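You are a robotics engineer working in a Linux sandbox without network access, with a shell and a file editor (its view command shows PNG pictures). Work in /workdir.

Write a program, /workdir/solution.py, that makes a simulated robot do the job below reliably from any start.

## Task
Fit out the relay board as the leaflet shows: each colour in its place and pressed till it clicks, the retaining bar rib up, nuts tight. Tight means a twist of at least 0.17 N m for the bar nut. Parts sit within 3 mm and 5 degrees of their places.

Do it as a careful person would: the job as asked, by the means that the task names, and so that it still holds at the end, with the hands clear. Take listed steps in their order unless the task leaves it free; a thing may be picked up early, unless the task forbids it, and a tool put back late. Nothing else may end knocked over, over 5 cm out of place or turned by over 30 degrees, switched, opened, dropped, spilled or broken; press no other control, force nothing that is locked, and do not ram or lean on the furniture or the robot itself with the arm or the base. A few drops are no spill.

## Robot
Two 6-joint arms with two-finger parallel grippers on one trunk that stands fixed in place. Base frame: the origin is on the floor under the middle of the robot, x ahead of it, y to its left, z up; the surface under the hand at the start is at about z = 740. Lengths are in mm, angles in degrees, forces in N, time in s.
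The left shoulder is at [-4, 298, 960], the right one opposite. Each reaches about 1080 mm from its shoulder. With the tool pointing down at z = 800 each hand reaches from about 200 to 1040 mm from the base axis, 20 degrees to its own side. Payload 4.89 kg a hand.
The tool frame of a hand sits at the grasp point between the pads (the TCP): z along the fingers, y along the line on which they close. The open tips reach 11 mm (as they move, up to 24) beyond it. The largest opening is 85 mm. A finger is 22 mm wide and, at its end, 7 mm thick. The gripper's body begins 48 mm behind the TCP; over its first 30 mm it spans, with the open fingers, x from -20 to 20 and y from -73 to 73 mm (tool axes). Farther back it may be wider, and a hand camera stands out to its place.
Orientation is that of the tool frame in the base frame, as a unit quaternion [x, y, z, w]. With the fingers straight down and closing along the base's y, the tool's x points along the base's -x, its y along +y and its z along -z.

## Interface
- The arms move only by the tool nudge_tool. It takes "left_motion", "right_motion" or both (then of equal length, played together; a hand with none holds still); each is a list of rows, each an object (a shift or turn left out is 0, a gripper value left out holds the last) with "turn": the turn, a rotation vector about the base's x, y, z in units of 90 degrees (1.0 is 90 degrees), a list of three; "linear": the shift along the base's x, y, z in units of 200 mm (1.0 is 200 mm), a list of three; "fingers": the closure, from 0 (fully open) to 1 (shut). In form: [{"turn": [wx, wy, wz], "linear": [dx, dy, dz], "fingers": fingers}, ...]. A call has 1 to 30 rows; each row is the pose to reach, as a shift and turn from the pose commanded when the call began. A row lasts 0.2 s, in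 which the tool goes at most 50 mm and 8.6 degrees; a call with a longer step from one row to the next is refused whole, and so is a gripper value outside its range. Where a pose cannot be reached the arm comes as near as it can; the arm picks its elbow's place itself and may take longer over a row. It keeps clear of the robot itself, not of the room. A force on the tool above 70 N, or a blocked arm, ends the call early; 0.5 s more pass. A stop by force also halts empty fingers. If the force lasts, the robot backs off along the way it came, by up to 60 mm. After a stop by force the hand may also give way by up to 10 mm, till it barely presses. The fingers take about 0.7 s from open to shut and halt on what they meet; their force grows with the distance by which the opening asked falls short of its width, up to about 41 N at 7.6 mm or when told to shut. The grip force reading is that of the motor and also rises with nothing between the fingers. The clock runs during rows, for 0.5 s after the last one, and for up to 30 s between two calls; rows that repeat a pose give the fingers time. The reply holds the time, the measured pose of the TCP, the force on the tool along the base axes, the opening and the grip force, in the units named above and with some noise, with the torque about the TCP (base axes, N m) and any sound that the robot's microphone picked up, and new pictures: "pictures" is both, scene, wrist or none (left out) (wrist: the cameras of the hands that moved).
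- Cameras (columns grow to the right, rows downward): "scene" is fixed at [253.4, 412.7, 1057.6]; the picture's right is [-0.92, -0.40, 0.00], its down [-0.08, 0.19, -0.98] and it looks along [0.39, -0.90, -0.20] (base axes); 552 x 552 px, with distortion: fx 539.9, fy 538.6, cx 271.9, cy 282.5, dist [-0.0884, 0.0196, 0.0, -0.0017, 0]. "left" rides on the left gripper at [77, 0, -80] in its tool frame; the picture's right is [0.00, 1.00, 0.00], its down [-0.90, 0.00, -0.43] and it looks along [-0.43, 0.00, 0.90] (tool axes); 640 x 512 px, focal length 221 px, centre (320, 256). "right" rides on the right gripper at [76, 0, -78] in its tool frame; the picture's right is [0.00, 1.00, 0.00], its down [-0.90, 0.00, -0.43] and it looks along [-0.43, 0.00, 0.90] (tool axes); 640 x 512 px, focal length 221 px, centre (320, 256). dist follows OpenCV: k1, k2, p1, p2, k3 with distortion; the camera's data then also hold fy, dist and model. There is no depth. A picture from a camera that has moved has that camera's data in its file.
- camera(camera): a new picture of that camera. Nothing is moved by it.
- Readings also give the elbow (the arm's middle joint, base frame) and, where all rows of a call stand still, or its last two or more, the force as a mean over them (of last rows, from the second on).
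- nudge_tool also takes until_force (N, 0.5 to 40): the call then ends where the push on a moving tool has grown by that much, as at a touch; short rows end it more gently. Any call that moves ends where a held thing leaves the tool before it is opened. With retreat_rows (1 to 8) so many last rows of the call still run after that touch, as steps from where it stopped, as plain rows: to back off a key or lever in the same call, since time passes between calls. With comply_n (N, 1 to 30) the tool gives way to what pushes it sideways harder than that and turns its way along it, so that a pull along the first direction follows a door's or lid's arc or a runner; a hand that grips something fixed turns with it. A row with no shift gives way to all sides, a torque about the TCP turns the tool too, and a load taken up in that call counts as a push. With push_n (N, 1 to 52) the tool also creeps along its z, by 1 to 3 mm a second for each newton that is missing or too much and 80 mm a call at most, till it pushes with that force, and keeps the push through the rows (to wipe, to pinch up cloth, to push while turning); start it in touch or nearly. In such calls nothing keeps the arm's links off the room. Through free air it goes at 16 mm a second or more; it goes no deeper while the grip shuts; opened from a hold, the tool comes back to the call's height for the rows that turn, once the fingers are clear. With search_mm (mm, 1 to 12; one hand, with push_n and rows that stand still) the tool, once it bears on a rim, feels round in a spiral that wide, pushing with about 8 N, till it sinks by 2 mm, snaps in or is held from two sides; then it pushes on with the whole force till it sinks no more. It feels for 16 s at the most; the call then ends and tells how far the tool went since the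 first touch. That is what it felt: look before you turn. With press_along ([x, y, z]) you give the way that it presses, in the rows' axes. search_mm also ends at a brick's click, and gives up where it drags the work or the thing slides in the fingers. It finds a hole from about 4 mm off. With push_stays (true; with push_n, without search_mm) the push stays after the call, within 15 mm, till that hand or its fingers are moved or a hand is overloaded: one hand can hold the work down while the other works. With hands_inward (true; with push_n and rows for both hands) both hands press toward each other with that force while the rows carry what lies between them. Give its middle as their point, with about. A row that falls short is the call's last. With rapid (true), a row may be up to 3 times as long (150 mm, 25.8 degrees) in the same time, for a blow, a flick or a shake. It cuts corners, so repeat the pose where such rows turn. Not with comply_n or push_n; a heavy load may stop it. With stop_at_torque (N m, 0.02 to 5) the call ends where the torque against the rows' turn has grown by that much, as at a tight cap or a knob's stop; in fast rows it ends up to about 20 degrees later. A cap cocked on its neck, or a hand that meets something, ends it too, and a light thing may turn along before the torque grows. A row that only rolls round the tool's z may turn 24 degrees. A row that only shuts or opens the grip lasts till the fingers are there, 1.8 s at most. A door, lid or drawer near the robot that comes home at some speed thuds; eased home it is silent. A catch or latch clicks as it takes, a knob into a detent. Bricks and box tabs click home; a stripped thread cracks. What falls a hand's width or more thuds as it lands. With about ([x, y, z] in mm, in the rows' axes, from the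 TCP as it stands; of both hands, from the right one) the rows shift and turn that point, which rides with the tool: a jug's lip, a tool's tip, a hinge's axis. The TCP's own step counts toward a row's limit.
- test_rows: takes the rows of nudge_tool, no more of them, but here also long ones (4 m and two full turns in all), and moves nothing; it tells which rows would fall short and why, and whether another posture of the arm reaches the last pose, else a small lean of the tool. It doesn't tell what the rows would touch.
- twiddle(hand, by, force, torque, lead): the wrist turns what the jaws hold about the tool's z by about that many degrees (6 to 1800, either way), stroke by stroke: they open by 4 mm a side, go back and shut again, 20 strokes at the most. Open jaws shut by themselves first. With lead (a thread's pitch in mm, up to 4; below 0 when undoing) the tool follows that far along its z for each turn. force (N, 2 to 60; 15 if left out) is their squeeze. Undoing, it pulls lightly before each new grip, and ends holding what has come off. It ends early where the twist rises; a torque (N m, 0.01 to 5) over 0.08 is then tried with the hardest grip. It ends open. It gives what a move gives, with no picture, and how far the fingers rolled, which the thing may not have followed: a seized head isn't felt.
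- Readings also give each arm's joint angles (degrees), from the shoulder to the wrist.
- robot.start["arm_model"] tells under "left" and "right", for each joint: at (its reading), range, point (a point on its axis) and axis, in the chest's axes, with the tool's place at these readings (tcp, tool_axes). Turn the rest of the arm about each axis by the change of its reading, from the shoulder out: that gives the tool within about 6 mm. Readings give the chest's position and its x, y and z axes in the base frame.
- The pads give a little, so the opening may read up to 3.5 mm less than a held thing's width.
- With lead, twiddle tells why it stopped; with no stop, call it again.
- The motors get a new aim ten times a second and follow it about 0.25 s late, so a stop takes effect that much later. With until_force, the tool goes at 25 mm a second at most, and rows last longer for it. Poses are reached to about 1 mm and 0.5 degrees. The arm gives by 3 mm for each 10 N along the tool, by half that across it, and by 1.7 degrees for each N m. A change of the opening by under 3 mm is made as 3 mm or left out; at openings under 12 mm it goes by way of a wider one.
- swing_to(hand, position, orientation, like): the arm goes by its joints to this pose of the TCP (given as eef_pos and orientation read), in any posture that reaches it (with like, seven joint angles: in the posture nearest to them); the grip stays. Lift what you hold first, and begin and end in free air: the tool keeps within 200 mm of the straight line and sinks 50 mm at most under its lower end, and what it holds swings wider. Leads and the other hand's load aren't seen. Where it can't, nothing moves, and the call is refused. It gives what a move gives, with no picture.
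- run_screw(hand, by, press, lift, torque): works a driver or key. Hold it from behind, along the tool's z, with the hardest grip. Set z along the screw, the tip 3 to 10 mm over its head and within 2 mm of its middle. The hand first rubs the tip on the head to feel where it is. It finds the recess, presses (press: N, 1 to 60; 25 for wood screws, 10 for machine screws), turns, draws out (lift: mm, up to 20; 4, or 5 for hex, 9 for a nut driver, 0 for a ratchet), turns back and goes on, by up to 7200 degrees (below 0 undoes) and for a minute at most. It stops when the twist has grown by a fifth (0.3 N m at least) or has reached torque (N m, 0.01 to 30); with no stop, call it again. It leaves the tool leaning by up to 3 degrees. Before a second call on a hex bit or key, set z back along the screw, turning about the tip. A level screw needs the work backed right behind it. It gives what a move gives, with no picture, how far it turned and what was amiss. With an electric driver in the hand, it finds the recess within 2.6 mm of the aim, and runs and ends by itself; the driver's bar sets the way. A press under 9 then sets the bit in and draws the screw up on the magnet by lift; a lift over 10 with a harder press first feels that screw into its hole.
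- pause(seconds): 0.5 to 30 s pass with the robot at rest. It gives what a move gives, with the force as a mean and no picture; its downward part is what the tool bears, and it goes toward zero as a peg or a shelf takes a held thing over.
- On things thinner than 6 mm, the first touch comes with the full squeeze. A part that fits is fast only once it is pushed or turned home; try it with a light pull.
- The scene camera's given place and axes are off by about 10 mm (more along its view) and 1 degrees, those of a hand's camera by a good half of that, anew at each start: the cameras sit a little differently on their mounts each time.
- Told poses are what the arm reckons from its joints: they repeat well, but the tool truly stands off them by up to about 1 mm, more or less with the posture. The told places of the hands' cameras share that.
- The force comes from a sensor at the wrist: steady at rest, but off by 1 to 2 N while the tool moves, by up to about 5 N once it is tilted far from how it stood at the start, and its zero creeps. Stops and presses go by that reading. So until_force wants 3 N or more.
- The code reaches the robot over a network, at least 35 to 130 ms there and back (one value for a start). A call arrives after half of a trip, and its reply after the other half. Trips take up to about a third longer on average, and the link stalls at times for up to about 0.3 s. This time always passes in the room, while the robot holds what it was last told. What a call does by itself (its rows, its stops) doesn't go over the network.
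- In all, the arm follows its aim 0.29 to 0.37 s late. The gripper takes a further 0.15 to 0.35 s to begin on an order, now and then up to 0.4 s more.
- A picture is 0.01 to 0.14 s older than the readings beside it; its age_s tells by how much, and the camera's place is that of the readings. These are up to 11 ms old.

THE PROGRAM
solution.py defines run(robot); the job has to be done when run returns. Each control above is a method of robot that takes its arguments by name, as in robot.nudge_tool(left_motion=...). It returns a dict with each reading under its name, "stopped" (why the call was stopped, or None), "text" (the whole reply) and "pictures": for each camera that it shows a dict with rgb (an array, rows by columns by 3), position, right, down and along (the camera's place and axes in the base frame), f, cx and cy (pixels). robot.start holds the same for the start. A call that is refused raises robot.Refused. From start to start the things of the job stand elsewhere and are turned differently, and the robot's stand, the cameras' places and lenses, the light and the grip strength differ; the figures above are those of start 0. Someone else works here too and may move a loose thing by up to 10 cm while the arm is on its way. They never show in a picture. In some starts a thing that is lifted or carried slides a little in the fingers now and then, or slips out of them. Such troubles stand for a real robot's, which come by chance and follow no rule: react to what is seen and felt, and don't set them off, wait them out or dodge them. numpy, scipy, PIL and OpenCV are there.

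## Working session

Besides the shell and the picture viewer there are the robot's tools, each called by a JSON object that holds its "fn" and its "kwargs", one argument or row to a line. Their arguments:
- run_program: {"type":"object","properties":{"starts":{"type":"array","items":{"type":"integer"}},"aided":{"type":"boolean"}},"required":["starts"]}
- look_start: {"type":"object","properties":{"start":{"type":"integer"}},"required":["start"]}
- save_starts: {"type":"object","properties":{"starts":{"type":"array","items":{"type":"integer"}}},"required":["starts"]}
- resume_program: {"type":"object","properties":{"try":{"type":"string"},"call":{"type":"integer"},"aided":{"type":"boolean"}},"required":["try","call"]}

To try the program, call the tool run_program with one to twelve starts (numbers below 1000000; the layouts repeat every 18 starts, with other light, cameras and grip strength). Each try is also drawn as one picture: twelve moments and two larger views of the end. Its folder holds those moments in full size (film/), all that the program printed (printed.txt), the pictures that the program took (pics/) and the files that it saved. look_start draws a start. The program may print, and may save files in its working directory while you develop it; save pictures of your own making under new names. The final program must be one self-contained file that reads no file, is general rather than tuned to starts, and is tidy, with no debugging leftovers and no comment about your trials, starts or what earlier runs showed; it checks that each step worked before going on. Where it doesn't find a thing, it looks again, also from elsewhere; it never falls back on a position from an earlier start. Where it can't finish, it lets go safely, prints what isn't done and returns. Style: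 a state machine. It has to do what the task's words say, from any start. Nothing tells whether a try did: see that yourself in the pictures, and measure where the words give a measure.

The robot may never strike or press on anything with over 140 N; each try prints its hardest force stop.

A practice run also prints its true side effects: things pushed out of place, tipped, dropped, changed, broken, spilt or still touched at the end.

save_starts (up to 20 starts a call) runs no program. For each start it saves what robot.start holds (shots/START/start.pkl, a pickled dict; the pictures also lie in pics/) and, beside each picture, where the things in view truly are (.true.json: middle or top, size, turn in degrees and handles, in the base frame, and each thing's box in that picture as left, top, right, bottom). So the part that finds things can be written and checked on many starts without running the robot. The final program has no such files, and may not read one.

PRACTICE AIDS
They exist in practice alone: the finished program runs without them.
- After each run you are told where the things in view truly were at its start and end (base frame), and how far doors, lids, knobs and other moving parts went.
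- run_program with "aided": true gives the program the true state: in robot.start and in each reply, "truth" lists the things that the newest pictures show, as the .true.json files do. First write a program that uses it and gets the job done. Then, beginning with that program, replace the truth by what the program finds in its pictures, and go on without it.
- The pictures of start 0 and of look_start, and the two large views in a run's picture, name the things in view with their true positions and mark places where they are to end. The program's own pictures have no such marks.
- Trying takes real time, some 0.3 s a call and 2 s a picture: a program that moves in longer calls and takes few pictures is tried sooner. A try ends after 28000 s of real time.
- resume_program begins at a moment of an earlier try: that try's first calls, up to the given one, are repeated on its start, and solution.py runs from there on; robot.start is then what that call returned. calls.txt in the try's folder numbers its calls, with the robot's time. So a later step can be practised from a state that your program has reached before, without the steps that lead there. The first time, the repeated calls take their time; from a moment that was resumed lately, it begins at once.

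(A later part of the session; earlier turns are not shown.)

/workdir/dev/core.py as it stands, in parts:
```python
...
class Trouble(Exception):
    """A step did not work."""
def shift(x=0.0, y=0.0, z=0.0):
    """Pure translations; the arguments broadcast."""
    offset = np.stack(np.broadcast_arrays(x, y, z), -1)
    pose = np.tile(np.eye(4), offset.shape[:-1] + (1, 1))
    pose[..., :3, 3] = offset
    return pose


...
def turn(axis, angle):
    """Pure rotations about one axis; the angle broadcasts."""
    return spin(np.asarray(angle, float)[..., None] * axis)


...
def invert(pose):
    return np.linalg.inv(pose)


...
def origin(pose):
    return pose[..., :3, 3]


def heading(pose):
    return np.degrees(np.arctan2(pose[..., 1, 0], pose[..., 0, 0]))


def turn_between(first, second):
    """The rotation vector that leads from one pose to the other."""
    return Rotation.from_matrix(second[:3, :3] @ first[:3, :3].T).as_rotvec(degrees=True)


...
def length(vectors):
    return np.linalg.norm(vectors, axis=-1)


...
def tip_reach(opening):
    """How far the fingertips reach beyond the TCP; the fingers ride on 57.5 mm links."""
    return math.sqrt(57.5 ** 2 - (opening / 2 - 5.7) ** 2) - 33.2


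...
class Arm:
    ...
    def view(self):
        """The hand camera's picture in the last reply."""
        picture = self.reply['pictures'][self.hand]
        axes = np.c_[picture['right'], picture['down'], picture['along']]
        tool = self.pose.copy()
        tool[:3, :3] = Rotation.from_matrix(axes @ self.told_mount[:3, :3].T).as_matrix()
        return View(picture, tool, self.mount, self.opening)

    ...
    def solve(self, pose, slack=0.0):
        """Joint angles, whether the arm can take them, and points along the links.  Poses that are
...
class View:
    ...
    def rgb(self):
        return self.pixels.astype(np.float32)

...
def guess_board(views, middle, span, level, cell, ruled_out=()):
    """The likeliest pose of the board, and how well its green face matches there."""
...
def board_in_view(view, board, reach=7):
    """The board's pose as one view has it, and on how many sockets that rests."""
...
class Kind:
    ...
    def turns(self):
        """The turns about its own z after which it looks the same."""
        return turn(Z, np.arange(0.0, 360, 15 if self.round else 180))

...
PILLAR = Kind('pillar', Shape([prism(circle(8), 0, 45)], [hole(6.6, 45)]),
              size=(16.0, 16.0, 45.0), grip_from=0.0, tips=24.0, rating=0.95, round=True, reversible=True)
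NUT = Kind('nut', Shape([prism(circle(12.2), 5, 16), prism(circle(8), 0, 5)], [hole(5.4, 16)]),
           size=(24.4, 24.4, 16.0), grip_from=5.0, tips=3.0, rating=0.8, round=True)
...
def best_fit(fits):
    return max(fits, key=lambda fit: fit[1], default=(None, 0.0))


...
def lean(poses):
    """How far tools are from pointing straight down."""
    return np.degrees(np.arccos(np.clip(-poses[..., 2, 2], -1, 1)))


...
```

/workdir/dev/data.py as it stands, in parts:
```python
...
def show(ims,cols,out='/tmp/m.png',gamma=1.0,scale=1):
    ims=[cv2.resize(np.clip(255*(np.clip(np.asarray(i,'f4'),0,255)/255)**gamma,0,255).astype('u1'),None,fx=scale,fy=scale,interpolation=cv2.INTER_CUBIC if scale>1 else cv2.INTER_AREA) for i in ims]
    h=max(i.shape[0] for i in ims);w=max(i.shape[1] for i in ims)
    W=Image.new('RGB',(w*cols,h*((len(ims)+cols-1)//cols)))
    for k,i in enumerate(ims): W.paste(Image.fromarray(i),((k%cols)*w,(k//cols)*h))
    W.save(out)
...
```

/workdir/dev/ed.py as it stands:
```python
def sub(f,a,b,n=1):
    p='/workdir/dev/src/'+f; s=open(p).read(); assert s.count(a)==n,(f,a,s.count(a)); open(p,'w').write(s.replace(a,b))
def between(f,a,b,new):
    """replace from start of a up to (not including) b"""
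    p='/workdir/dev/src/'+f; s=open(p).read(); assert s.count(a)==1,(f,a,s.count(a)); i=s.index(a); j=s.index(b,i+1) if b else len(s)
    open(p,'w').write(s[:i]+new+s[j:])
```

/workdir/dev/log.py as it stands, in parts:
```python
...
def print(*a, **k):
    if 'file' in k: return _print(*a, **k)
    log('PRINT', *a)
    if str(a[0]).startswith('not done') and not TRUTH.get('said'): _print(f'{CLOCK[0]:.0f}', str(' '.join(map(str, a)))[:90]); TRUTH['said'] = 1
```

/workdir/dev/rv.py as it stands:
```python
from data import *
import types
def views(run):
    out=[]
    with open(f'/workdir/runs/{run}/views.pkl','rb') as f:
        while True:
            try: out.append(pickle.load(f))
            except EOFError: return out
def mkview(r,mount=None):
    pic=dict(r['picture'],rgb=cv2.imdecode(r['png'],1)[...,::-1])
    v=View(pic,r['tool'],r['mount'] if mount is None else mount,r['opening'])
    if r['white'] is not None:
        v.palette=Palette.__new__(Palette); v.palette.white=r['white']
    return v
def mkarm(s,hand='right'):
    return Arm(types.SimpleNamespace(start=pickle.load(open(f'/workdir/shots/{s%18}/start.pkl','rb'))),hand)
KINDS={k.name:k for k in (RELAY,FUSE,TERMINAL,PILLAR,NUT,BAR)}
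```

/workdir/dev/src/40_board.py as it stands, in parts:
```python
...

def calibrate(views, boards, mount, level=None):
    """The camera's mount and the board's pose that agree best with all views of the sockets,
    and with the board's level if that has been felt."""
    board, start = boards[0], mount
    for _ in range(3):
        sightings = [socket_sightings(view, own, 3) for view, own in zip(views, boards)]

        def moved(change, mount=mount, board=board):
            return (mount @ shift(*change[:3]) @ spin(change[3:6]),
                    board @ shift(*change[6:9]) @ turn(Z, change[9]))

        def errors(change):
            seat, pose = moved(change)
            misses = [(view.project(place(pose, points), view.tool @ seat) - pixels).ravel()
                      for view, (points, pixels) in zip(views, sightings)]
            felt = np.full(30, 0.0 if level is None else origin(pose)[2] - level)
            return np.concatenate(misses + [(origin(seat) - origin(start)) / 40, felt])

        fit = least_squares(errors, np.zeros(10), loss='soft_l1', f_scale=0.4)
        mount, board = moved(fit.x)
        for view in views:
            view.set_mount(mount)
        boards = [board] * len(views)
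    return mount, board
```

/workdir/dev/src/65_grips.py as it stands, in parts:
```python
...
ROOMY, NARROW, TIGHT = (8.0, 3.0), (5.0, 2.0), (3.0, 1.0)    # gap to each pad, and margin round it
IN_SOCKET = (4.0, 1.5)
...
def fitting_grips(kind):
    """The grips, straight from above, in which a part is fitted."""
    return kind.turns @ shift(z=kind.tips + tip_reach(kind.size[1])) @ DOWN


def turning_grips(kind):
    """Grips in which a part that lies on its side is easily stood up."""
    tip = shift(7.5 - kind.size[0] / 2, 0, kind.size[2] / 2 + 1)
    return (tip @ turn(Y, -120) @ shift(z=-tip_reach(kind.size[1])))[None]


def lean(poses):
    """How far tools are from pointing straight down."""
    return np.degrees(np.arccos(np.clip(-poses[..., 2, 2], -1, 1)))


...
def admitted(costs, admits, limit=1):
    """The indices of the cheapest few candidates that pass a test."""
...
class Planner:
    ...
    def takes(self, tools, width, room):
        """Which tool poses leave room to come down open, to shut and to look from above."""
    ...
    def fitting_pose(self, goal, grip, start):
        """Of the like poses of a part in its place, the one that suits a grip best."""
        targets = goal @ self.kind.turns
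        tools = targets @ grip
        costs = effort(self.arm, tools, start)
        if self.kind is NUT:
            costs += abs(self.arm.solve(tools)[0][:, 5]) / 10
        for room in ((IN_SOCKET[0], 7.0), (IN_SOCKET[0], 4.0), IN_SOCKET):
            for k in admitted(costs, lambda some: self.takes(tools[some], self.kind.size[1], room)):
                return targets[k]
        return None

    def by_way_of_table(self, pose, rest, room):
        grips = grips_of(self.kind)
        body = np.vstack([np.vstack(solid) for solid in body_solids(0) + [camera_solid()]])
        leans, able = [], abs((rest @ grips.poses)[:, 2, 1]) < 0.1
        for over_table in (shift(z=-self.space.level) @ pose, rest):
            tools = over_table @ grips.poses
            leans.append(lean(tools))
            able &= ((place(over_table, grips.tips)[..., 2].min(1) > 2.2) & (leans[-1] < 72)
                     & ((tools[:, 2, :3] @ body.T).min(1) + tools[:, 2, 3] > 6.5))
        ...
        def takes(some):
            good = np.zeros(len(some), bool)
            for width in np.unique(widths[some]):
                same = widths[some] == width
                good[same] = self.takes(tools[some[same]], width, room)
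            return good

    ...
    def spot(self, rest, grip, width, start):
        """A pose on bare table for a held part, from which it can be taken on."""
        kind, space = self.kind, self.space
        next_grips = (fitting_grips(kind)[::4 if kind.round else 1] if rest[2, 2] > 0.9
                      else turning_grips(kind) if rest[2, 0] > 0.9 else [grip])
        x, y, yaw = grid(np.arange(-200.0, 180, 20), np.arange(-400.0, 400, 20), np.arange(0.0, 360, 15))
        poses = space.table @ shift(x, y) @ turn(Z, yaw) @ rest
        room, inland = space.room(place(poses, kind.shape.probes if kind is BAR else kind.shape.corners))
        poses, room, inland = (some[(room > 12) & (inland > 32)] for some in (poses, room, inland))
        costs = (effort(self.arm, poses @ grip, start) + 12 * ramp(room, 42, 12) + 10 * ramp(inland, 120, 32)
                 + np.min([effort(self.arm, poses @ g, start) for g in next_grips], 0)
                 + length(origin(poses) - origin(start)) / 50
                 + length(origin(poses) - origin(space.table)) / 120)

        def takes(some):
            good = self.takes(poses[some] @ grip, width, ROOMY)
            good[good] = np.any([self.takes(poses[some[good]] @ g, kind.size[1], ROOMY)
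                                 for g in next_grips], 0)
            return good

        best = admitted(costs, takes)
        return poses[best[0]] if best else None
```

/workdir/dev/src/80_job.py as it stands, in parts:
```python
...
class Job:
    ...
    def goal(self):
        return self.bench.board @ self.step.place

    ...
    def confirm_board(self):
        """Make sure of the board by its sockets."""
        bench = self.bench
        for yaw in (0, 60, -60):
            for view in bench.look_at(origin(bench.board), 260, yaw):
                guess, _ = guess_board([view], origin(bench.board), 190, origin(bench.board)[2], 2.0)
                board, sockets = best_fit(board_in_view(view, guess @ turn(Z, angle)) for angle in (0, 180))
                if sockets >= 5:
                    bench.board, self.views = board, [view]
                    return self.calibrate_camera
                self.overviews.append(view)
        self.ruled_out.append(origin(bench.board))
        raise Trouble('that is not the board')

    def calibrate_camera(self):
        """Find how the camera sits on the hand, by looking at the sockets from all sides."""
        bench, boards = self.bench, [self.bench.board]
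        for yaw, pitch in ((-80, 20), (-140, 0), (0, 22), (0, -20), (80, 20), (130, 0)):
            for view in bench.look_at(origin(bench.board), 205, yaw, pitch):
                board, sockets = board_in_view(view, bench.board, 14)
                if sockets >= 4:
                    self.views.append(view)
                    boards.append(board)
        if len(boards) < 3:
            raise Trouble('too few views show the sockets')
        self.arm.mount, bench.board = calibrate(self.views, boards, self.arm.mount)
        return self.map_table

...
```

```bash
cd /workdir; head -40 runs/026_start212/log.txt | cut -c1-220; cat > dev/cal.py <<'E'
from rv import *
run=sys.argv[1]
R=views(run)
for r in R[:18]:
    t=r['tool']; print(r['n'],r['state'],origin(t),'head %.0f lean %.0f'%(heading(t),lean(t)),'mount',origin(r['mount']), None if r['board'] is None else (origin(r['board']),heading(r['board']).round(1)))
tb=[t for t in R[3]['truth'] if 'board' in t['name']]
print(tb)
show([mkview(r).rgb for r in R[2:11]],3,scale=0.7)
E
dev/py dev/cal.py 026_start212
```

```text
    0.0 find_board [ 585.5 -557.6 1071.2] op 85.3 [0.5s #0]
    3.8 park_other_arm [ 585.5 -557.6 1071.2] op 85.3 [0.2s #1]
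    6.5 confirm_board [ 655.8 -365.3  928.4] op 85.3 [1.5s #2]
   30.5 calibrate_camera [ 612.2 -345.2  872.4] op 85.3 [3.4s #8]
   66.5       . [ 742.8 -370.3  763.8] op 0.0 ["stopped in row 20 (right hand): the force on the tool changed by as much as was asked; the commanded pose now lies on the row's line, as far along as the tool got"]
   68.2 map_table board [ 631.4 -342.7  753.8] -0.04 mount [ 81.8  25.7 -82.8] parts 16 [34.1s #20]
   68.2 choose orange relay at [ 11. 165.  10.] up 0.0 w28 gap8 lean 30>60 to [  0. 200.] up 1 [1.0s #20]
  101.1    refine approach relay v17 1.22 shift [ 16.2 -11.6   0. ] turn [-0.   0.   1.3] err [17.4  5.9  0.3]
  101.1 approach [ 636.4 -165.2  816.5] op 44.4 [0.8s #21]
  115.6    fit_flat orange relay v18 0.60 at [ 10.3 165.3  10.5] z-row [1.0, 0.0, 0.0] err [ 0.8 17.6  0.3]
  115.6    fit_freely orange relay v18 0.59 at [ 10.5 165.8  12.4] z-row [1.0, 0.05, 0.07] err [ 0.9 18.1  2.2]
  115.6 study RAISED Trouble('the orange relay is not where it seemed to be') call 24
  115.6 PRINT study: the orange relay is not where it seemed to be
  121.2 recover [ 621.  -197.   865.6] op 84.8 [0.0s #25]
  136.0    find_stray orange relay v21 0.51 at [ -5.2 143.7  28.1] z-row [0.28, -0.89, -0.37] err [-14.7  -4.   17.9]
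  188.4 search RAISED Trouble('the orange relay is not to be seen') call 39
  188.4 PRINT search: the orange relay is not to be seen
  206.1 recover [ 607.1 -348.2  900.9] op 84.8 [0.0s #40]
  247.3    find_stray orange relay v35 1.01 at [ -2.6 160.9  10.6] z-row [1.0, 0.0, 0.0] err [-12.1  13.2   0.4]
  247.3 search [ 605.9 -347.3  900.8] op 84.8 [27.0s #51]
  247.3 choose [ 605.9 -347.3  900.8] op 84.8 [0.0s #51]
  278.2    fit_flat orange relay v46 0.58 at [ 10.2 165.7  14. ] z-row [0.0, 1.0, 0.0] err [ 0.7 17.9  3.8]
  278.2    fit_freely orange relay v46 0.59 at [  9.3 165.4  12.8] z-row [0.99, 0.06, 0.11] err [-0.2 17.7  2.6]
  278.2 study RAISED Trouble('the orange relay is not where it seemed to be') call 54
  278.2 PRINT study: the orange relay is not where it seemed to be
  284.0 recover [ 607.8 -202.2  866.5] op 84.8 [0.0s #55]
  298.3    find_stray orange relay v49 0.59 at [  9.9 165.   13.9] z-row [0.98, 0.12, 0.14] err [ 0.4 17.3  3.7]
  354.0 search RAISED Trouble('the orange relay is not to be seen') call 69
  354.0 PRINT search: the orange relay is not to be seen
  369.9 recover [ 605.8 -347.8  901.3] op 84.8 [0.0s #70]
  408.9    find_stray orange relay v63 0.97 at [ 22.8 160.4  11.1] z-row [1.0, -0.02, -0.0] err [13.3 12.7  0.9]
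  408.9 search [ 606.2 -347.5  901.7] op 84.8 [25.7s #81]
  408.9 choose [ 606.2 -347.5  901.7] op 84.8 [0.0s #81]
  439.1    fit_flat orange relay v74 0.58 at [ 11.1 165.3  10.5] z-row [1.0, 0.0, 0.0] err [ 1.6 17.6  0.3]
  439.1    fit_freely orange relay v74 0.56 at [ 27.1 152.   11.7] z-row [1.0, 0.04, 0.0] err [17.6  4.2  1.5]
  439.1 study RAISED Trouble('the orange relay is not where it seemed to be') call 84
  439.1 PRINT study: the orange relay is not where it seemed to be
  444.8 recover [ 632.7 -202.4  866.4] op 84.8 [0.0s #85]
  459.5    find_stray orange relay v77 0.59 at [ 10.1 165.6  13.3] z-row [0.99, 0.07, 0.14] err [ 0.5 17.9  3.1]
  516.2 search RAISED Trouble('the orange relay is not to be seen') call 99
0  [ 585.5 -557.6 1071.2] head 180 lean 0 mount [ 76.6    0.75 -80.3 ] None
1  [ 557.3  -63.  1035.4] head 180 lean 0 mount [ 75.74   0.65 -79.55] None
2 confirm_board [ 655.8 -365.3  928.4] head 180 lean 0 mount [ 76.6    0.75 -80.3 ] (array([ 630., -365.,  754.]), np.float64(0.0))
3 calibrate_camera [ 634.6 -365.   877.1] head 105 lean 20 mount [ 76.6    0.75 -80.3 ] (array([ 637.54, -371.49,  751.31]), np.float64(0.1))
4 calibrate_camera [ 612.2 -396.4  872.7] head 45 lean 0 mount [ 76.6    0.75 -80.3 ] (array([ 637.54, -371.49,  751.31]), np.float64(0.1))
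5 calibrate_camera [ 625.1 -371.9  876.5] head -180 lean 22 mount [ 76.6    0.75 -80.3 ] (array([ 637.54, -371.49,  751.31]), np.float64(0.1))
6 calibrate_camera [ 713.6 -372.8  852.2] head 180 lean 20 mount [ 76.6    0.75 -80.3 ] (array([ 637.54, -371.49,  751.31]), np.float64(0.1))
7 calibrate_camera [ 636.5 -378.2  877.2] head -105 lean 20 mount [ 76.6    0.75 -80.3 ] (array([ 637.54, -371.49,  751.31]), np.float64(0.1))
8 calibrate_camera [ 612.2 -345.2  872.4] head -45 lean 0 mount [ 76.6    0.75 -80.3 ] (array([ 637.54, -371.49,  751.31]), np.float64(0.1))
9 map_table [ 527.  -371.6  932.1] head 180 lean 0 mount [ 78.92  -4.3  -83.52] (array([ 633.11, -373.07,  755.09]), np.float64(1.1))
10 map_table [ 522.  -120.9  931.8] head 180 lean 0 mount [ 78.92  -4.3  -83.52] (array([ 633.11, -373.07,  755.09]), np.float64(1.1))
11 map_table [662.  -99.4 932.1] head 180 lean 0 mount [ 78.92  -4.3  -83.52] (array([ 633.11, -373.07,  755.09]), np.float64(1.1))
12 map_table [ 758.5 -115.8  933.6] head -180 lean 10 mount [ 78.92  -4.3  -83.52] (array([ 633.11, -373.07,  755.09]), np.float64(1.1))
13 map_table [ 773.2 -365.6  933.2] head -180 lean 10 mount [ 78.92  -4.3  -83.52] (array([ 633.11, -373.07,  755.09]), np.float64(1.1))
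14 map_table [ 768.7 -616.4  933.5] head -180 lean 10 mount [ 78.92  -4.3  -83.52] (array([ 633.11, -373.07,  755.09]), np.float64(1.1))
15 map_table [ 672.5 -637.9  932.5] head 180 lean 0 mount [ 78.92  -4.3  -83.52] (array([ 633.11, -373.07,  755.09]), np.float64(1.1))
16 map_table [ 531.9 -621.1  931.5] head 180 lean 0 mount [ 78.92  -4.3  -83.52] (array([ 633.11, -373.07,  755.09]), np.float64(1.1))
17 approach [ 636.4 -165.2  816.5] head 116 lean 30 mount [ 81.75  25.66 -82.82] (array([ 631.38, -342.72,  753.8 ]), np.float64(-0.0))
[]
```

View /tmp/m.png

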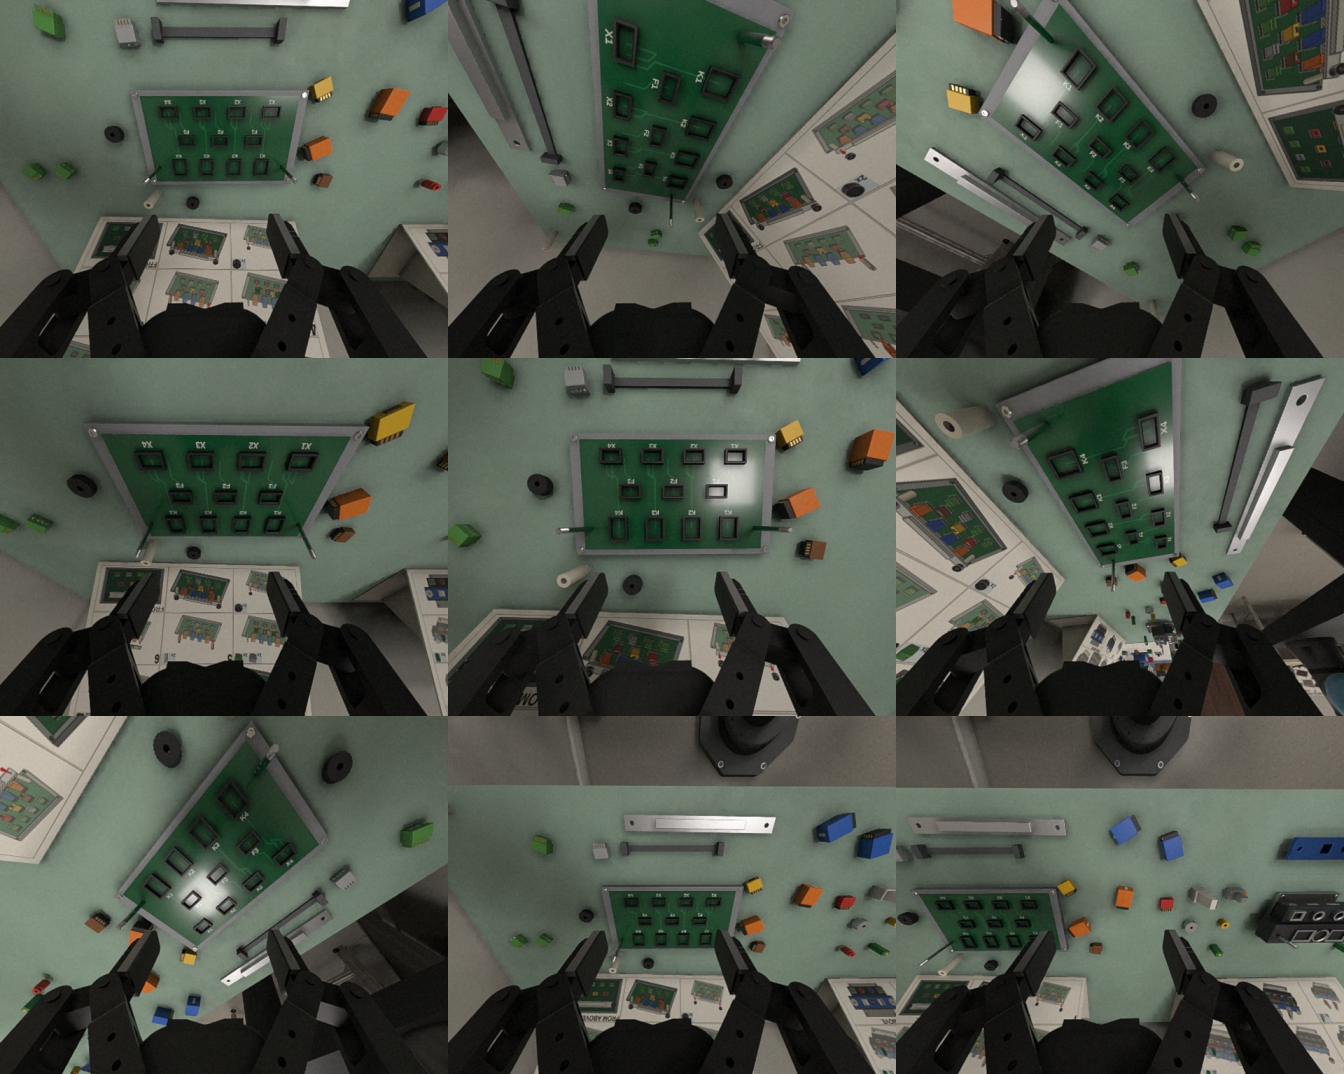

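```bash
cd /workdir; cat > dev/cal2.py <<'E'
from rv import *
run=sys.argv[1]
R=views(run)
print([ (t['name'],t.get('centre'),t.get('top'),t.get('turn')) for t in R[3]['truth']][:40])
V=[mkview(r,R[2]['mount']) for r in R[2:9]]
b0=R[3]['board']
for v in V:
    for reach in (7,14,24):
        b,n=board_in_view(v,b0,reach); print(reach,n,origin(b),round(heading(b),2),end=' | ')
    g,m=guess_board([v],origin(b0),190,origin(b0)[2],2.0); b,n=best_fit(board_in_view(v,g@turn(Z,a)) for a in (0,180)); print('guess',origin(g)[:2],round(m,2),n,origin(b),round(heading(b),2))
E
dev/py dev/cal2.py 026_start212
```

```text
[('retaining bar', [447.0, -317.0, 747.0], None, None), ('pillar', [425.0, -710.0, 762.0], None, None), ('pillar', [731.0, -488.0, 762.0], None, None), ('orange relay', [572.0, -102.0, 750.0], None, None), ('blue relay', [476.0, -25.0, 750.0], None, None), ('blue relay', [451.0, -100.0, 750.0], None, None), ('orange relay', [641.0, -195.0, 750.0], None, None), ('red fuse plug', [589.0, -17.0, 746.0], None, None), ('yellow fuse plug', [552.0, -207.0, 746.0], None, None), ('brown fuse plug', [703.0, -165.0, 746.0], None, None), ('green terminal block', [681.0, -644.0, 748.0], None, None), ('green terminal block', [478.0, -575.0, 748.0], None, None), ('grey terminal block', [488.0, -479.0, 748.0], None, None), ('green terminal block', [682.0, -698.0, 748.0], None, None), ('bar nut', [615.0, -533.0, 748.0], None, None), ('bar nut', [750.0, -417.0, 748.0], None, None)]
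7 10 [ 637.57 -371.52  751.29] 0.13 | 14 10 [ 637.57 -371.52  751.29] 0.13 | 24 10 [ 637.57 -371.52  751.29] 0.13 | guess [ 637.54 -371.49] 0.87 10 [ 637.62 -371.52  751.26] 0.16
7 0 [ 637.54 -371.49  751.31] 0.05 | 14 0 [ 637.54 -371.49  751.31] 0.05 | 24 10 [ 623.23 -370.6   753.68] -0.3 | guess [ 621.54 -373.49] 0.84 10 [ 623.13 -370.46  753.92] -0.26
7 0 [ 637.54 -371.49  751.31] 0.05 | 14 0 [ 637.54 -371.49  751.31] 0.05 | 24 7 [ 618.42 -359.51  751.41] 0.42 | guess [ 617.54 -359.49] 0.71 7 [ 618.47 -359.56  751.45] 0.34
7 11 [ 637.6  -370.21  754.12] -0.07 | 14 11 [ 637.6  -370.21  754.12] -0.07 | 24 11 [ 637.6  -370.21  754.12] -0.07 | guess [ 639.54 -369.49] 0.88 11 [ 637.66 -370.23  754.05] -0.05
7 6 [ 635.84 -371.2   751.81] 0.2 | 14 6 [ 635.84 -371.2   751.81] 0.2 | 24 6 [ 635.91 -371.36  752.24] 0.18 | guess [ 633.54 -369.49] 0.67 6 [ 635.84 -371.2   751.71] 0.13
7 0 [ 637.54 -371.49  751.31] 0.05 | 14 0 [ 637.54 -371.49  751.31] 0.05 | 24 10 [ 641.06 -356.18  754.08] -0.46 | guess [ 641.54 -353.49] 0.81 10 [ 641.05 -356.29  754.19] -0.47
7 0 [ 637.54 -371.49  751.31] 0.05 | 14 0 [ 637.54 -371.49  751.31] 0.05 | 24 5 [ 631.67 -349.91  754.37] 0.46 | guess [ 631.54 -349.49] 0.67 4 [ 631.59 -349.86  754.27] 0.45
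```

```bash
cd /workdir; cat dev/tilts.py; dev/py dev/tilts.py 026_start213 026_start214 026_start215 026_start216 026_start222 026_start229; cat dev/ed.py
```

```text
from rv import *
import sys
for run in sys.argv[1:]:
    hist={}
    for r in views(run):
        if not r.get('parts') or not r['truth']: continue
        for k,c,pose,flat,fitted,held in r['parts']:
            if not fitted: continue
            mid=KINDS[k].middle(pose); ts=[t for t in r['truth'] if 'tilt' in t and length(mid-t['centre'])<6]
            if ts:
                h=hist.setdefault((k[0],tuple(place(invert(r['board']),mid[None])[0].round()[:2].astype(int).tolist())),[])
                if not h or h[-1][1]!=ts[0]['tilt']: h.append((round(r['clock']),ts[0]['tilt']))
    print(run,' '.join(k[0]+':'+'>'.join(f'{t}' if len(h)==1 else f'{t}@{c}' for c,t in h) for k,h in hist.items()))
026_start213 r:0 r:0 r:0 r:0 f:0 f:0 f:0 t:0 t:0 t:0 t:0 p:0 p:0 b:0 n:0 n:0
026_start214 r:0@343>1@1394 r:0 r:0 r:0@674>1@1427 f:0 f:0 f:0 t:0 t:0 t:0 t:0 p:0 p:0 b:0 n:0 n:0
026_start215 r:0@188>3@1206 r:0 r:0 r:0 f:0 f:0 f:0 t:0 t:0 t:0 t:0 p:0 p:0 b:0 n:0 n:0
026_start216 r:0@183>2@1133 r:0 r:0 r:0 f:0 f:0 f:2 t:0 t:0 t:0 t:0 p:0 p:0 b:0 n:0 n:0
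026_start222 r:0@208>1@1119 r:0 r:0 r:0 f:0 f:0 f:0 t:0 t:0 t:0 t:0 p:0 p:0 b:0 n:0 n:0
026_start229 r:0@226>1@1466 r:0 r:0 r:0 f:1 f:1 f:1 t:0 t:0 t:0 t:1 p:0 p:0 b:0 n:0 n:0
def sub(f,a,b,n=1):
    p='/workdir/dev/src/'+f; s=open(p).read(); assert s.count(a)==n,(f,a,s.count(a)); open(p,'w').write(s.replace(a,b))
def between(f,a,b,new):
    """replace from start of a up to (not including) b"""
    p='/workdir/dev/src/'+f; s=open(p).read(); assert s.count(a)==1,(f,a,s.count(a)); i=s.index(a); j=s.index(b,i+1) if b else len(s)
    open(p,'w').write(s[:i]+new+s[j:])
```

```bash
cd /workdir; grep -n "pillar" runs/026_start215/log.txt | head; awk '/pillar at/{f=1} f{print; n++} n>48{exit}' runs/026_start215/log.txt | cut -c1-260
```

```text
292: 1168.7 choose white pillar at [-88. 107.  23.] up 1.0 w16 gap8 lean 0>0 FINAL [0.3s #390]
293: 1171.7    refine approach pillar v57 1.11 shift [-0.9 -0.1  0. ] turn [0. 0. 0.] err [-1.1  0.5 -0.2]
300: 1205.8    refine check pillar v58 0.87 shift [-1.3  0.5  0. ] turn [0. 0. 0.] err [-1.3  1.8 -0.2]
301: 1205.8 check TILT white pillar 0 [754.0, 799.0] [0.4s #403]
302: 1205.8 PRINT done: white pillar on the left stud
304: 1205.8 choose white pillar at [ -59. -198.   23.] up 1.0 w16 gap8 lean 0>0 FINAL [0.2s #403]
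305: 1209.8    refine approach pillar v59 1.23 shift [-0.7  0.   0. ] turn [0. 0. 0.] err [ 0.2  0.9 -0.2]
312: 1239.5    refine check pillar v60 1.01 shift [-1.1  0.5  0. ] turn [0. 0. 0.] err [-0.7  1.8 -0.2]
313: 1239.5 check TILT white pillar 0 [754.0, 799.0] [0.5s #416]
314: 1239.5 PRINT done: white pillar on the right stud
 1168.7 choose white pillar at [-88. 107.  23.] up 1.0 w16 gap8 lean 0>0 FINAL [0.3s #390]
 1171.7    refine approach pillar v57 1.11 shift [-0.9 -0.1  0. ] turn [0. 0. 0.] err [-1.1  0.5 -0.2]
 1171.7 approach [ 591.5 -203.6  835.2] op 32.1 [0.9s #391]
 1181.2 take [ 591.  -203.   835.7] op 14.7 [0.1s #395]
 1183.0 carry [ 722.4 -201.6  883.7] op 14.7 [0.2s #396]
 1191.4       . slip_on off [-0.6  0.5 50. ] turn 0.3 op 14.7 ["stopped in row 5 (right hand): the force on the tool changed by as much as was asked; the commanded pose now lies on the row's line, as far along as the tool got"]
 1201.1       . slip_on off [-1.8 -0.1 -0.2] turn 0.3 op 14.7 ['the right tool went since the first touch: [-1.0, -0.4, 0.0]', 'stopped in row 5 (right hand): it sank and bears again, or is held from two sides; the commanded pose is now the measured one']
 1204.5 slip_on [ 720.5 -201.8  849.3] op 24.0 [0.0s #402]
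 1205.8    refine check pillar v58 0.87 shift [-1.3  0.5  0. ] turn [0. 0. 0.] err [-1.3  1.8 -0.2]
 1205.8 check TILT white pillar 0 [754.0, 799.0] [0.4s #403]
 1205.8 PRINT done: white pillar on the left stud
 1205.8 tick_off [ 720.6 -201.7  849.3] op 24.0 [0.0s #403]
 1205.8 choose white pillar at [ -59. -198.   23.] up 1.0 w16 gap8 lean 0>0 FINAL [0.2s #403]
 1209.8    refine approach pillar v59 1.23 shift [-0.7  0.   0. ] turn [0. 0. 0.] err [ 0.2  0.9 -0.2]
 1209.8 approach [ 621.8 -508.3  835.3] op 32.1 [0.9s #404]
 1219.1 take [ 621.  -507.9  835.9] op 14.7 [0.1s #408]
 1220.9 carry [ 722.1 -418.3  883.8] op 14.7 [0.3s #409]
 1229.4       . slip_on off [-0.2  0.5 50.5] turn 0.2 op 14.7 ["stopped in row 5 (right hand): the force on the tool changed by as much as was asked; the commanded pose now lies on the row's line, as far along as the tool got"]
 1234.8       . slip_on off [-0.8  0.5  0.2] turn 0.4 op 14.7 ['the right tool went since the first touch: [-0.2, 0.5, -50.2]', 'stopped in row 5 (right hand): it sank and bears again, or is held from two sides; the commanded pose is now the measured one']
 1238.2 slip_on [ 721.9 -417.2  849.2] op 24.0 [0.0s #415]
 1239.5    refine check pillar v60 1.01 shift [-1.1  0.5  0. ] turn [0. 0. 0.] err [-0.7  1.8 -0.2]
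 1239.5 check TILT white pillar 0 [754.0, 799.0] [0.5s #416]
 1239.5 PRINT done: white pillar on the right stud
 1239.5 tick_off [ 721.9 -417.1  849.4] op 24.0 [0.0s #416]
 1239.5 choose [ 721.9 -417.1  849.4] op 24.0 [0.0s #416]
 1252.8    fit_bar metal bar v61 1.04 at [-168.3  -52.3    9.5] z-row [0.01, -0.06, 1.0] err [-0.2  0.6 -0.2]
 1252.8 study flat False [5.4s #419]
 1252.8 choose metal bar at [-168.  -52.   10.] up 1.0 w14 gap8 lean 4>0 to [   0. -240.] up 1 [1.5s #419]
 1259.6    refine approach bar v64 1.08 shift [ 0.1 -0.  -0.1] turn [-0.3  0.1 -0. ] err [-0.2  0.7 -0.2]
 1259.6 approach [ 510.9 -332.5  822.4] op 30.0 [1.6s #420]
 1269.9 take [ 510.6 -331.6  821.8] op 14.1 [0.1s #424]
 1273.3 carry [ 654.5 -535.6  819. ] op 14.1 [0.2s #425]
 1280.7       . set_down off [ 0.6 -0.2  0.4] turn 0.4 op 14.1 ["stopped in row 21 (right hand): the force on the tool changed by as much as was asked; the commanded pose now lies on the row's line, as far along as the tool got"]
 1284.2 set_down flat False [0.0s #429]
 1284.2 choose [ 654.3 -535.   819.5] op 30.3 [0.0s #429]
 1294.8    fit_bar metal bar v65 1.14 at [   0.1 -239.8    7.1] z-row [0.0, 0.0, 1.0] err [ 0.6  1.5 -0.6]
 1294.8 study flat False [5.7s #432]
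 1294.8 choose metal bar at [   0. -240.    7.] up 1.0 w14 gap8 lean 0>0 FINAL [0.2s #432]
 1300.9    refine approach bar v68 1.14 shift [-0.1  0.   0. ] turn [-0.2 -0.   0.1] err [ 0.7  1.4 -0.6]
 1300.9 approach [ 680.4 -549.2  818.1] op 30.0 [2.0s #433]
 1311.8 take [ 680.9 -549.6  817.9] op 14.1 [0.1s #437]
 1314.7 carry [ 721.8 -310.4  877.7] op 14.1 [0.3s #438]
 1324.0       . slip_on off [-0.1 -0.3  5.3] turn 0.3 op 14.1 ["stopped in row 5 (right hand): the force on the tool changed by as much as was asked; the commanded pose now lies on the row's line, as far along as the tool got"]
 1328.0       . slip_on off [0.3 1.1 0. ] turn 0.3 op 14.1 ['the right tool went since the first touch: [0.4, 1.3, -5.3]', 'stopped in row 5 (right hand): it sank and bears again, or is held from two sides; the commanded pose is now the measured one']
 1331.4 slip_on [ 722.5 -308.5  877.4] op 22.5 [0.0s #444]
 1332.7    refine check bar v69 1.15 shift [-0.2  1.4  0. ] turn [0. 0. 0.] err [ 0.1  1.8 -0.7]
 1332.7 check TILT metal bar 0 [799.0, 813.0] [0.5s #445]
 1332.7 PRINT done: metal bar on the pillars
 1332.7 tick_off [ 722.6 -308.5  877.2] op 22.5 [0.0s #445]
```

```bash
cd /workdir; cat > dev/t20.py <<'E'
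from rv import *
ims=[]
for run,ns in (('026_start215',(56,57,58,60)),('026_start216',None),('026_start214',None)):
    R=views(run)
    for r in R:
        if r['state'] in('check',) and r['part'][0]=='pillar':
            t=invert(r['board'])@r['tool']
            k1=[ (t_['name'],t_['centre'],t_['tilt']) for t_ in r['truth'] if 'orange relay' in t_['name']]
            print(run,r['n'],origin(t),'yaw',heading(t).round(),k1)
            ims.append(mkview(r).rgb[60:440,80:560])
    print([ (t_['name'],t_['centre'],t_['tilt']) for r in R if r['state']=='check' and r['part'][0]=='fuse' for t_ in r['truth'] if 'orange relay' in t_['name']][:2])
show(ims,3,gamma=0.7)
E
dev/py dev/t20.py; sed -n '/def check/,/def tick/p' dev/src/80_job.py | head -3; grep -n "" runs/026_start215/calls.txt | sed -n 395,404p | cut -c1-300
```

```text
026_start215 58 [ 40.79 107.98  96.  ] yaw -165.0 [('orange relay', [722.0, -382.0, 774.0], 0), ('orange relay', [722.0, -239.0, 775.0], 3)]
026_start215 60 [  41.66 -107.42   96.1 ] yaw -180.0 [('orange relay', [722.0, -382.0, 774.0], 0), ('orange relay', [722.0, -239.0, 775.0], 3)]
[('orange relay', [722.0, -382.0, 774.0], 0), ('orange relay', [722.0, -238.0, 774.0], 0)]
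026_start216 54 [ 41.3  108.04  95.29] yaw -165.0 [('orange relay', [722.0, -289.0, 775.0], 2), ('orange relay', [722.0, -432.0, 774.0], 0)]
026_start216 56 [  41.4  -107.96   96.19] yaw 165.0 [('orange relay', [722.0, -289.0, 775.0], 2), ('orange relay', [722.0, -432.0, 774.0], 0)]
[('orange relay', [722.0, -288.0, 774.0], 0), ('orange relay', [722.0, -432.0, 774.0], 0)]
026_start214 85 [ 41.59 108.83  95.77] yaw -165.0 [('orange relay', [672.0, -382.0, 774.0], 0), ('orange relay', [672.0, -238.0, 775.0], 1)]
026_start214 87 [  41.84 -106.57   96.17] yaw 165.0 [('orange relay', [672.0, -382.0, 775.0], 1), ('orange relay', [672.0, -238.0, 775.0], 1)]
[('orange relay', [672.0, -382.0, 774.0], 0), ('orange relay', [672.0, -238.0, 774.0], 0)]
    def check(self):
        """Make sure by pictures that the part stays in its place."""
        bench, part = self.bench, self.part
395:395 1181.2 s nudge_tool
396:396 1183.0 s nudge_tool
397:397 1184.5 s nudge_tool
398:398 1189.9 s nudge_tool
399:399 1191.4 s nudge_tool
400:400 1201.1 s nudge_tool
401:401 1202.8 s nudge_tool
402:402 1204.5 s nudge_tool
403:403 1205.8 s nudge_tool
404:404 1209.8 s nudge_tool
```

View /tmp/m.png

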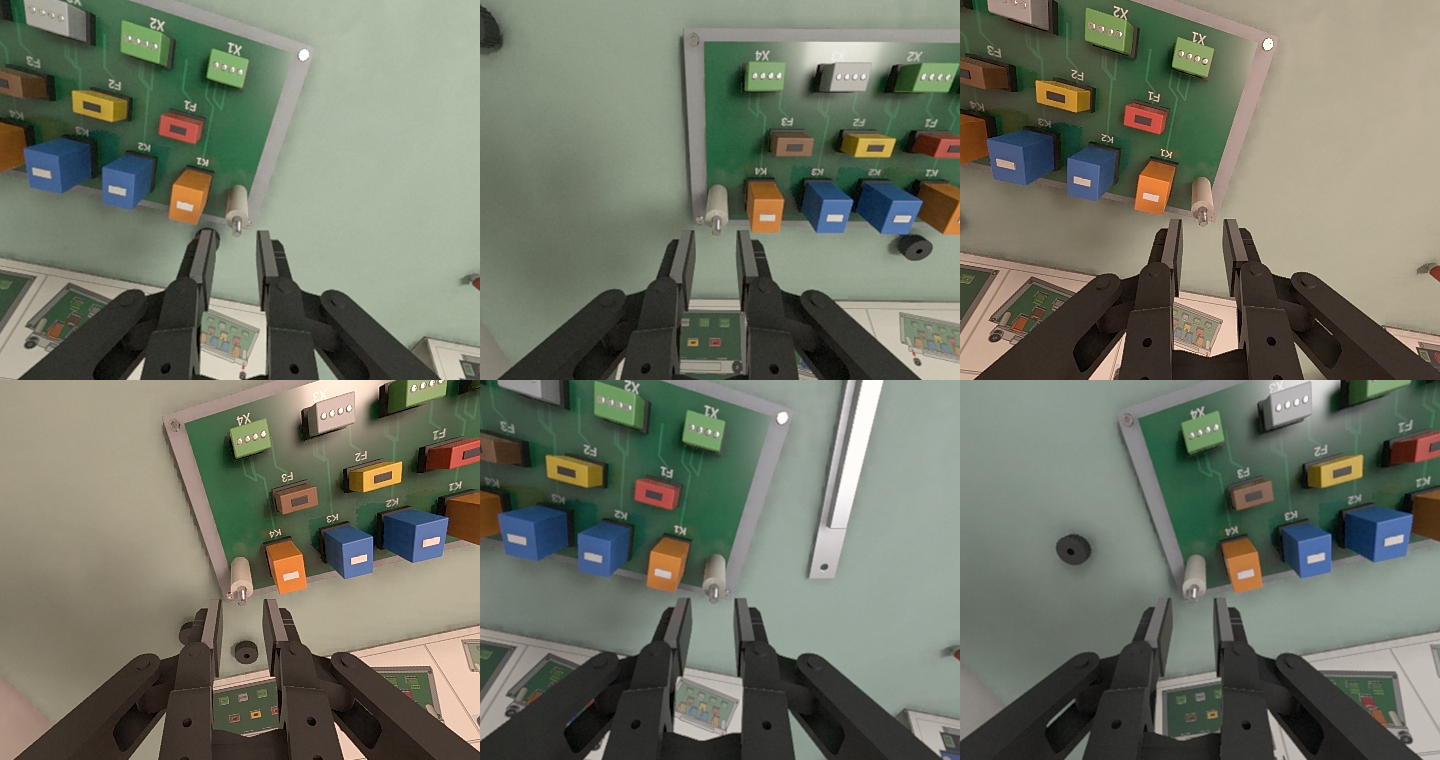

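```bash
cd /workdir; cat > dev/e40.py <<'E'
from ed import *
between('65_grips.py','        if self.kind is NUT:\n','    def by_way_of_table','''        if self.kind is NUT:         # the wrist needs room to roll either way
            costs += abs(self.arm.solve(tools)[0][:, 5]) / 10
        if self.kind is PILLAR:      # no finger is to come between it and a relay
            costs += 60 * abs(tools[:, :3, 1] @ goal[:3, 1])
        best = admitted(costs, lambda some: self.takes(tools[some], self.kind.size[1], IN_SOCKET))
        return targets[best[0]] if best else None

''')
between('65_grips.py','def turning_grips','def lean','''def onward_grips(kind, rest):
    """Grips in which a part that rests in a given way is easily fitted or turned, and their width."""
    x, y, top = kind.size
    if rest[2, 2] > 0.9:
        return fitting_grips(kind)[::4 if kind.round else 1], y
    if rest[2, 2] < -0.9:
        tips, width = kind.turns[::4 if kind.round else 1] @ shift(z=top - 10.5) @ turn(Y, -45), y
    else:
        angle, thickness, width = (0, x, y) if rest[2, 0] > 0.9 else (90, y, x)
        tips = turn(Z, [angle]) @ shift(7.5 - thickness / 2, 0, top / 2 + 1) @ turn(Y, -120)
    return tips @ shift(z=-tip_reach(width)), width


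''')
sub('65_grips.py','''        next_grips = (fitting_grips(kind)[::4 if kind.round else 1] if rest[2, 2] > 0.9
                      else turning_grips(kind) if rest[2, 0] > 0.9 else [grip])
''','''        next_grips, next_width = onward_grips(kind, rest)
''')
sub('65_grips.py','''@ g, kind.size[1], ROOMY)
                                 for g in next_grips], 0)''','''@ g, next_width, ROOMY) for g in next_grips], 0)''')
sub('40_board.py','def calibrate(','''def board_near(view, board):
    """The same where the board's place is known only roughly, and its turn not at all."""
    guess, _ = guess_board([view], origin(board), 190, origin(board)[2], 2.0)
    return best_fit(board_in_view(view, guess @ turn(Z, angle)) for angle in (0, 180))


def calibrate(''')
sub('80_job.py','''                guess, _ = guess_board([view], origin(bench.board), 190, origin(bench.board)[2], 2.0)
                board, sockets = best_fit(board_in_view(view, guess @ turn(Z, angle)) for angle in (0, 180))
''','''                board, sockets = board_near(view, bench.board)
''')
between('80_job.py','''                board, sockets = board_in_view(view, bench.board, 14)''','        self.arm.mount, bench.board = calibrate(self.views','''                board, sockets = best_fit([board_near(view, bench.board), board_in_view(view, bench.board, 24)])
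                if sockets >= 4 and length(turn_between(board, bench.board)) < 5:
                    self.views.append(view)
                    boards.append(board)
        sides = np.array([view.tool[:2, 1] for view in self.views])
        if len(sides) < 4 or (sides @ sides.T).min() > 0.3:
            raise Trouble('the sockets were not seen from enough sides')
''')
E
cd dev; python3 e40.py; cd ..; dev/build.sh; cat dev/plan_test.py; cat dev/stuck.py; ls runs | tail -40
```

```text
from data import *
import sys,types
for s in map(int,sys.argv[1:]):
    e=pickle.load(open(f'/workdir/data/det{s}.pkl','rb'))
    robot=types.SimpleNamespace(start=pickle.load(open(f'/workdir/shots/{s}/start.pkl','rb')))
    arm=Arm(robot,e['hand']); arm.mount=load(s)['mount']; b=Bench(arm,e['board']); b.map=e['map0']
    arm.pose=b.board@shift(z=200)@DOWN
    for n,ps in e['res'].items(): b.parts+=[Part(*kind_of(n),p) for p in ps]
    out=[];t0=time.time()
    def go(pose,ops,load=None,without=None):
        w=route(arm,b.space(),arm.pose,pose,ops,load)
        if w is None: out.append('NOWAY'); pickle.dump((arm.pose,pose,ops,load,b.space().heights),open(f'/tmp/noway{s}_{len(out)}.pkl','wb'))
        arm.pose=pose; return 0 if w is None else len(w)
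    def do(part,plan):
        tool=part.pose@plan.grip
        n=go(hover(tool),[plan.opening]); b.pick_up(part)
        n+=go(shift(z=max(48,step.entry+20) if plan.final else 48)@plan.target@plan.grip,[plan.width],place(invert(plan.grip),part.kind.shape.surface))
        b.held=None; part.pose=plan.target; part.fitted=plan.final
        tag={ROOMY:'',NARROW:'n',TIGHT:'T'}[plan.room]
        if plan.final: out.append('F'+tag)
        else: out.append(f"{'S' if abs(plan.target[2,2])>.9 else 'L'}{tag}({lean(tool):.0f},{lean(plan.target@plan.grip):.0f},w{plan.width:.0f})")
        if n>60: out.append(f'[{n}]')
    bar=[p for p in b.parts if p.kind is BAR][0]; d=loadp(s); bar.pose=fit_bar(views_of(d["views"],bar.middle,4,110),bar.pose,b.ground())[0]
    if (b.outline(bar,0)&footprint(rectangle(*CIRCUIT_HALF))).any():
        plan=Planner(arm,b.space(bar),BAR).plan(bar.pose,None,(ROOMY,NARROW,TIGHT))
        out.append('bar aside:')
        if plan: do(bar,plan)
        else: out.append('NONE')
    for step in leaflet():
        out.append('|'+step.kind.name[0])
        for k in range(4):
            cands=[p for p in b.parts if p.kind is step.kind and p.colour==step.colour and not p.fitted]
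            cands.sort(key=lambda p:length(p.middle-origin(arm.pose)))
            for rooms in ((ROOMY,NARROW),(TIGHT,)):
                for part in cands:
                    plan=Planner(arm,b.space(part),part.kind).plan(part.pose,b.board@step.place,rooms)
                    if plan: break
                if plan: break
            if not plan:
                out.append(f'NONE@{place(invert(b.table),part.middle[None])[0].round()}'); part.fitted=True; b.map.heights[b.outline(part,8)]=0; part.pose=b.board@step.place; break
            do(part,plan)
            if plan.final: break
    print(s,' '.join(out),round(time.time()-t0),flush=True)
from rv import *
def stuck(run):
    s=int(run.split('start')[1]); d=pickle.load(open(f'/workdir/runs/{run}/stuck.pkl','rb'))
    arm=mkarm(s,d['hand']); arm.mount=d['mount']; arm.pose=d['pose']
    b=Bench(arm,d['board']); b.map=TableMap.__new__(TableMap); vars(b.map).update(d['map']); b.clutter=d['clutter']
    for k,c,p,flat,fitted,me in d['parts']:
        b.parts.append(Part(KINDS[k],c,p,flat,fitted))
        if me: part=b.parts[-1]
    return arm,b,part
def picture(b,part,r=150):
    H=b.space().heights; im=cv2.applyColorMap(np.clip(H*3,0,255).astype('u1'),cv2.COLORMAP_JET)[...,::-1].copy()
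    im[b.outline(part,1)&~b.outline(part,0)]=255
    c=(place(invert(b.table),part.middle[None])[0][:2]-MAP_LOW).astype(int)
    return np.pad(im,((r,r),(r,r),(0,0)))[c[0]:c[0]+2*r,c[1]:c[1]+2*r][::-1,::-1]
if __name__=='__main__':
    ims=[]
    for run in sys.argv[1:]:
        arm,b,part=stuck(run); L=invert(b.table)@part.pose
        print(run,part,part.flat,origin(L),L[:3,:3].round(2).tolist(),'reach',length((part.middle-arm.shoulder)[:2]))
        ims.append(picture(b,part))
    show(ims,3,scale=2)
017_start112
017_start113
017_start114
017_start117
017_start119
017_start123
017_start124
017_start125
018_start125
019_start125
020_start123
021_start123
022_start180
022_start182
022_start184
022_start185
022_start186
022_start187
022_start188
022_start190
023_start2
023_start6
024_start5
024_start6
025_start199
025_start200
025_start201
025_start204
025_start207
025_start209
025_start210
025_start211
026_start212
026_start213
026_start214
026_start215
026_start216
026_start221
026_start222
026_start229
```

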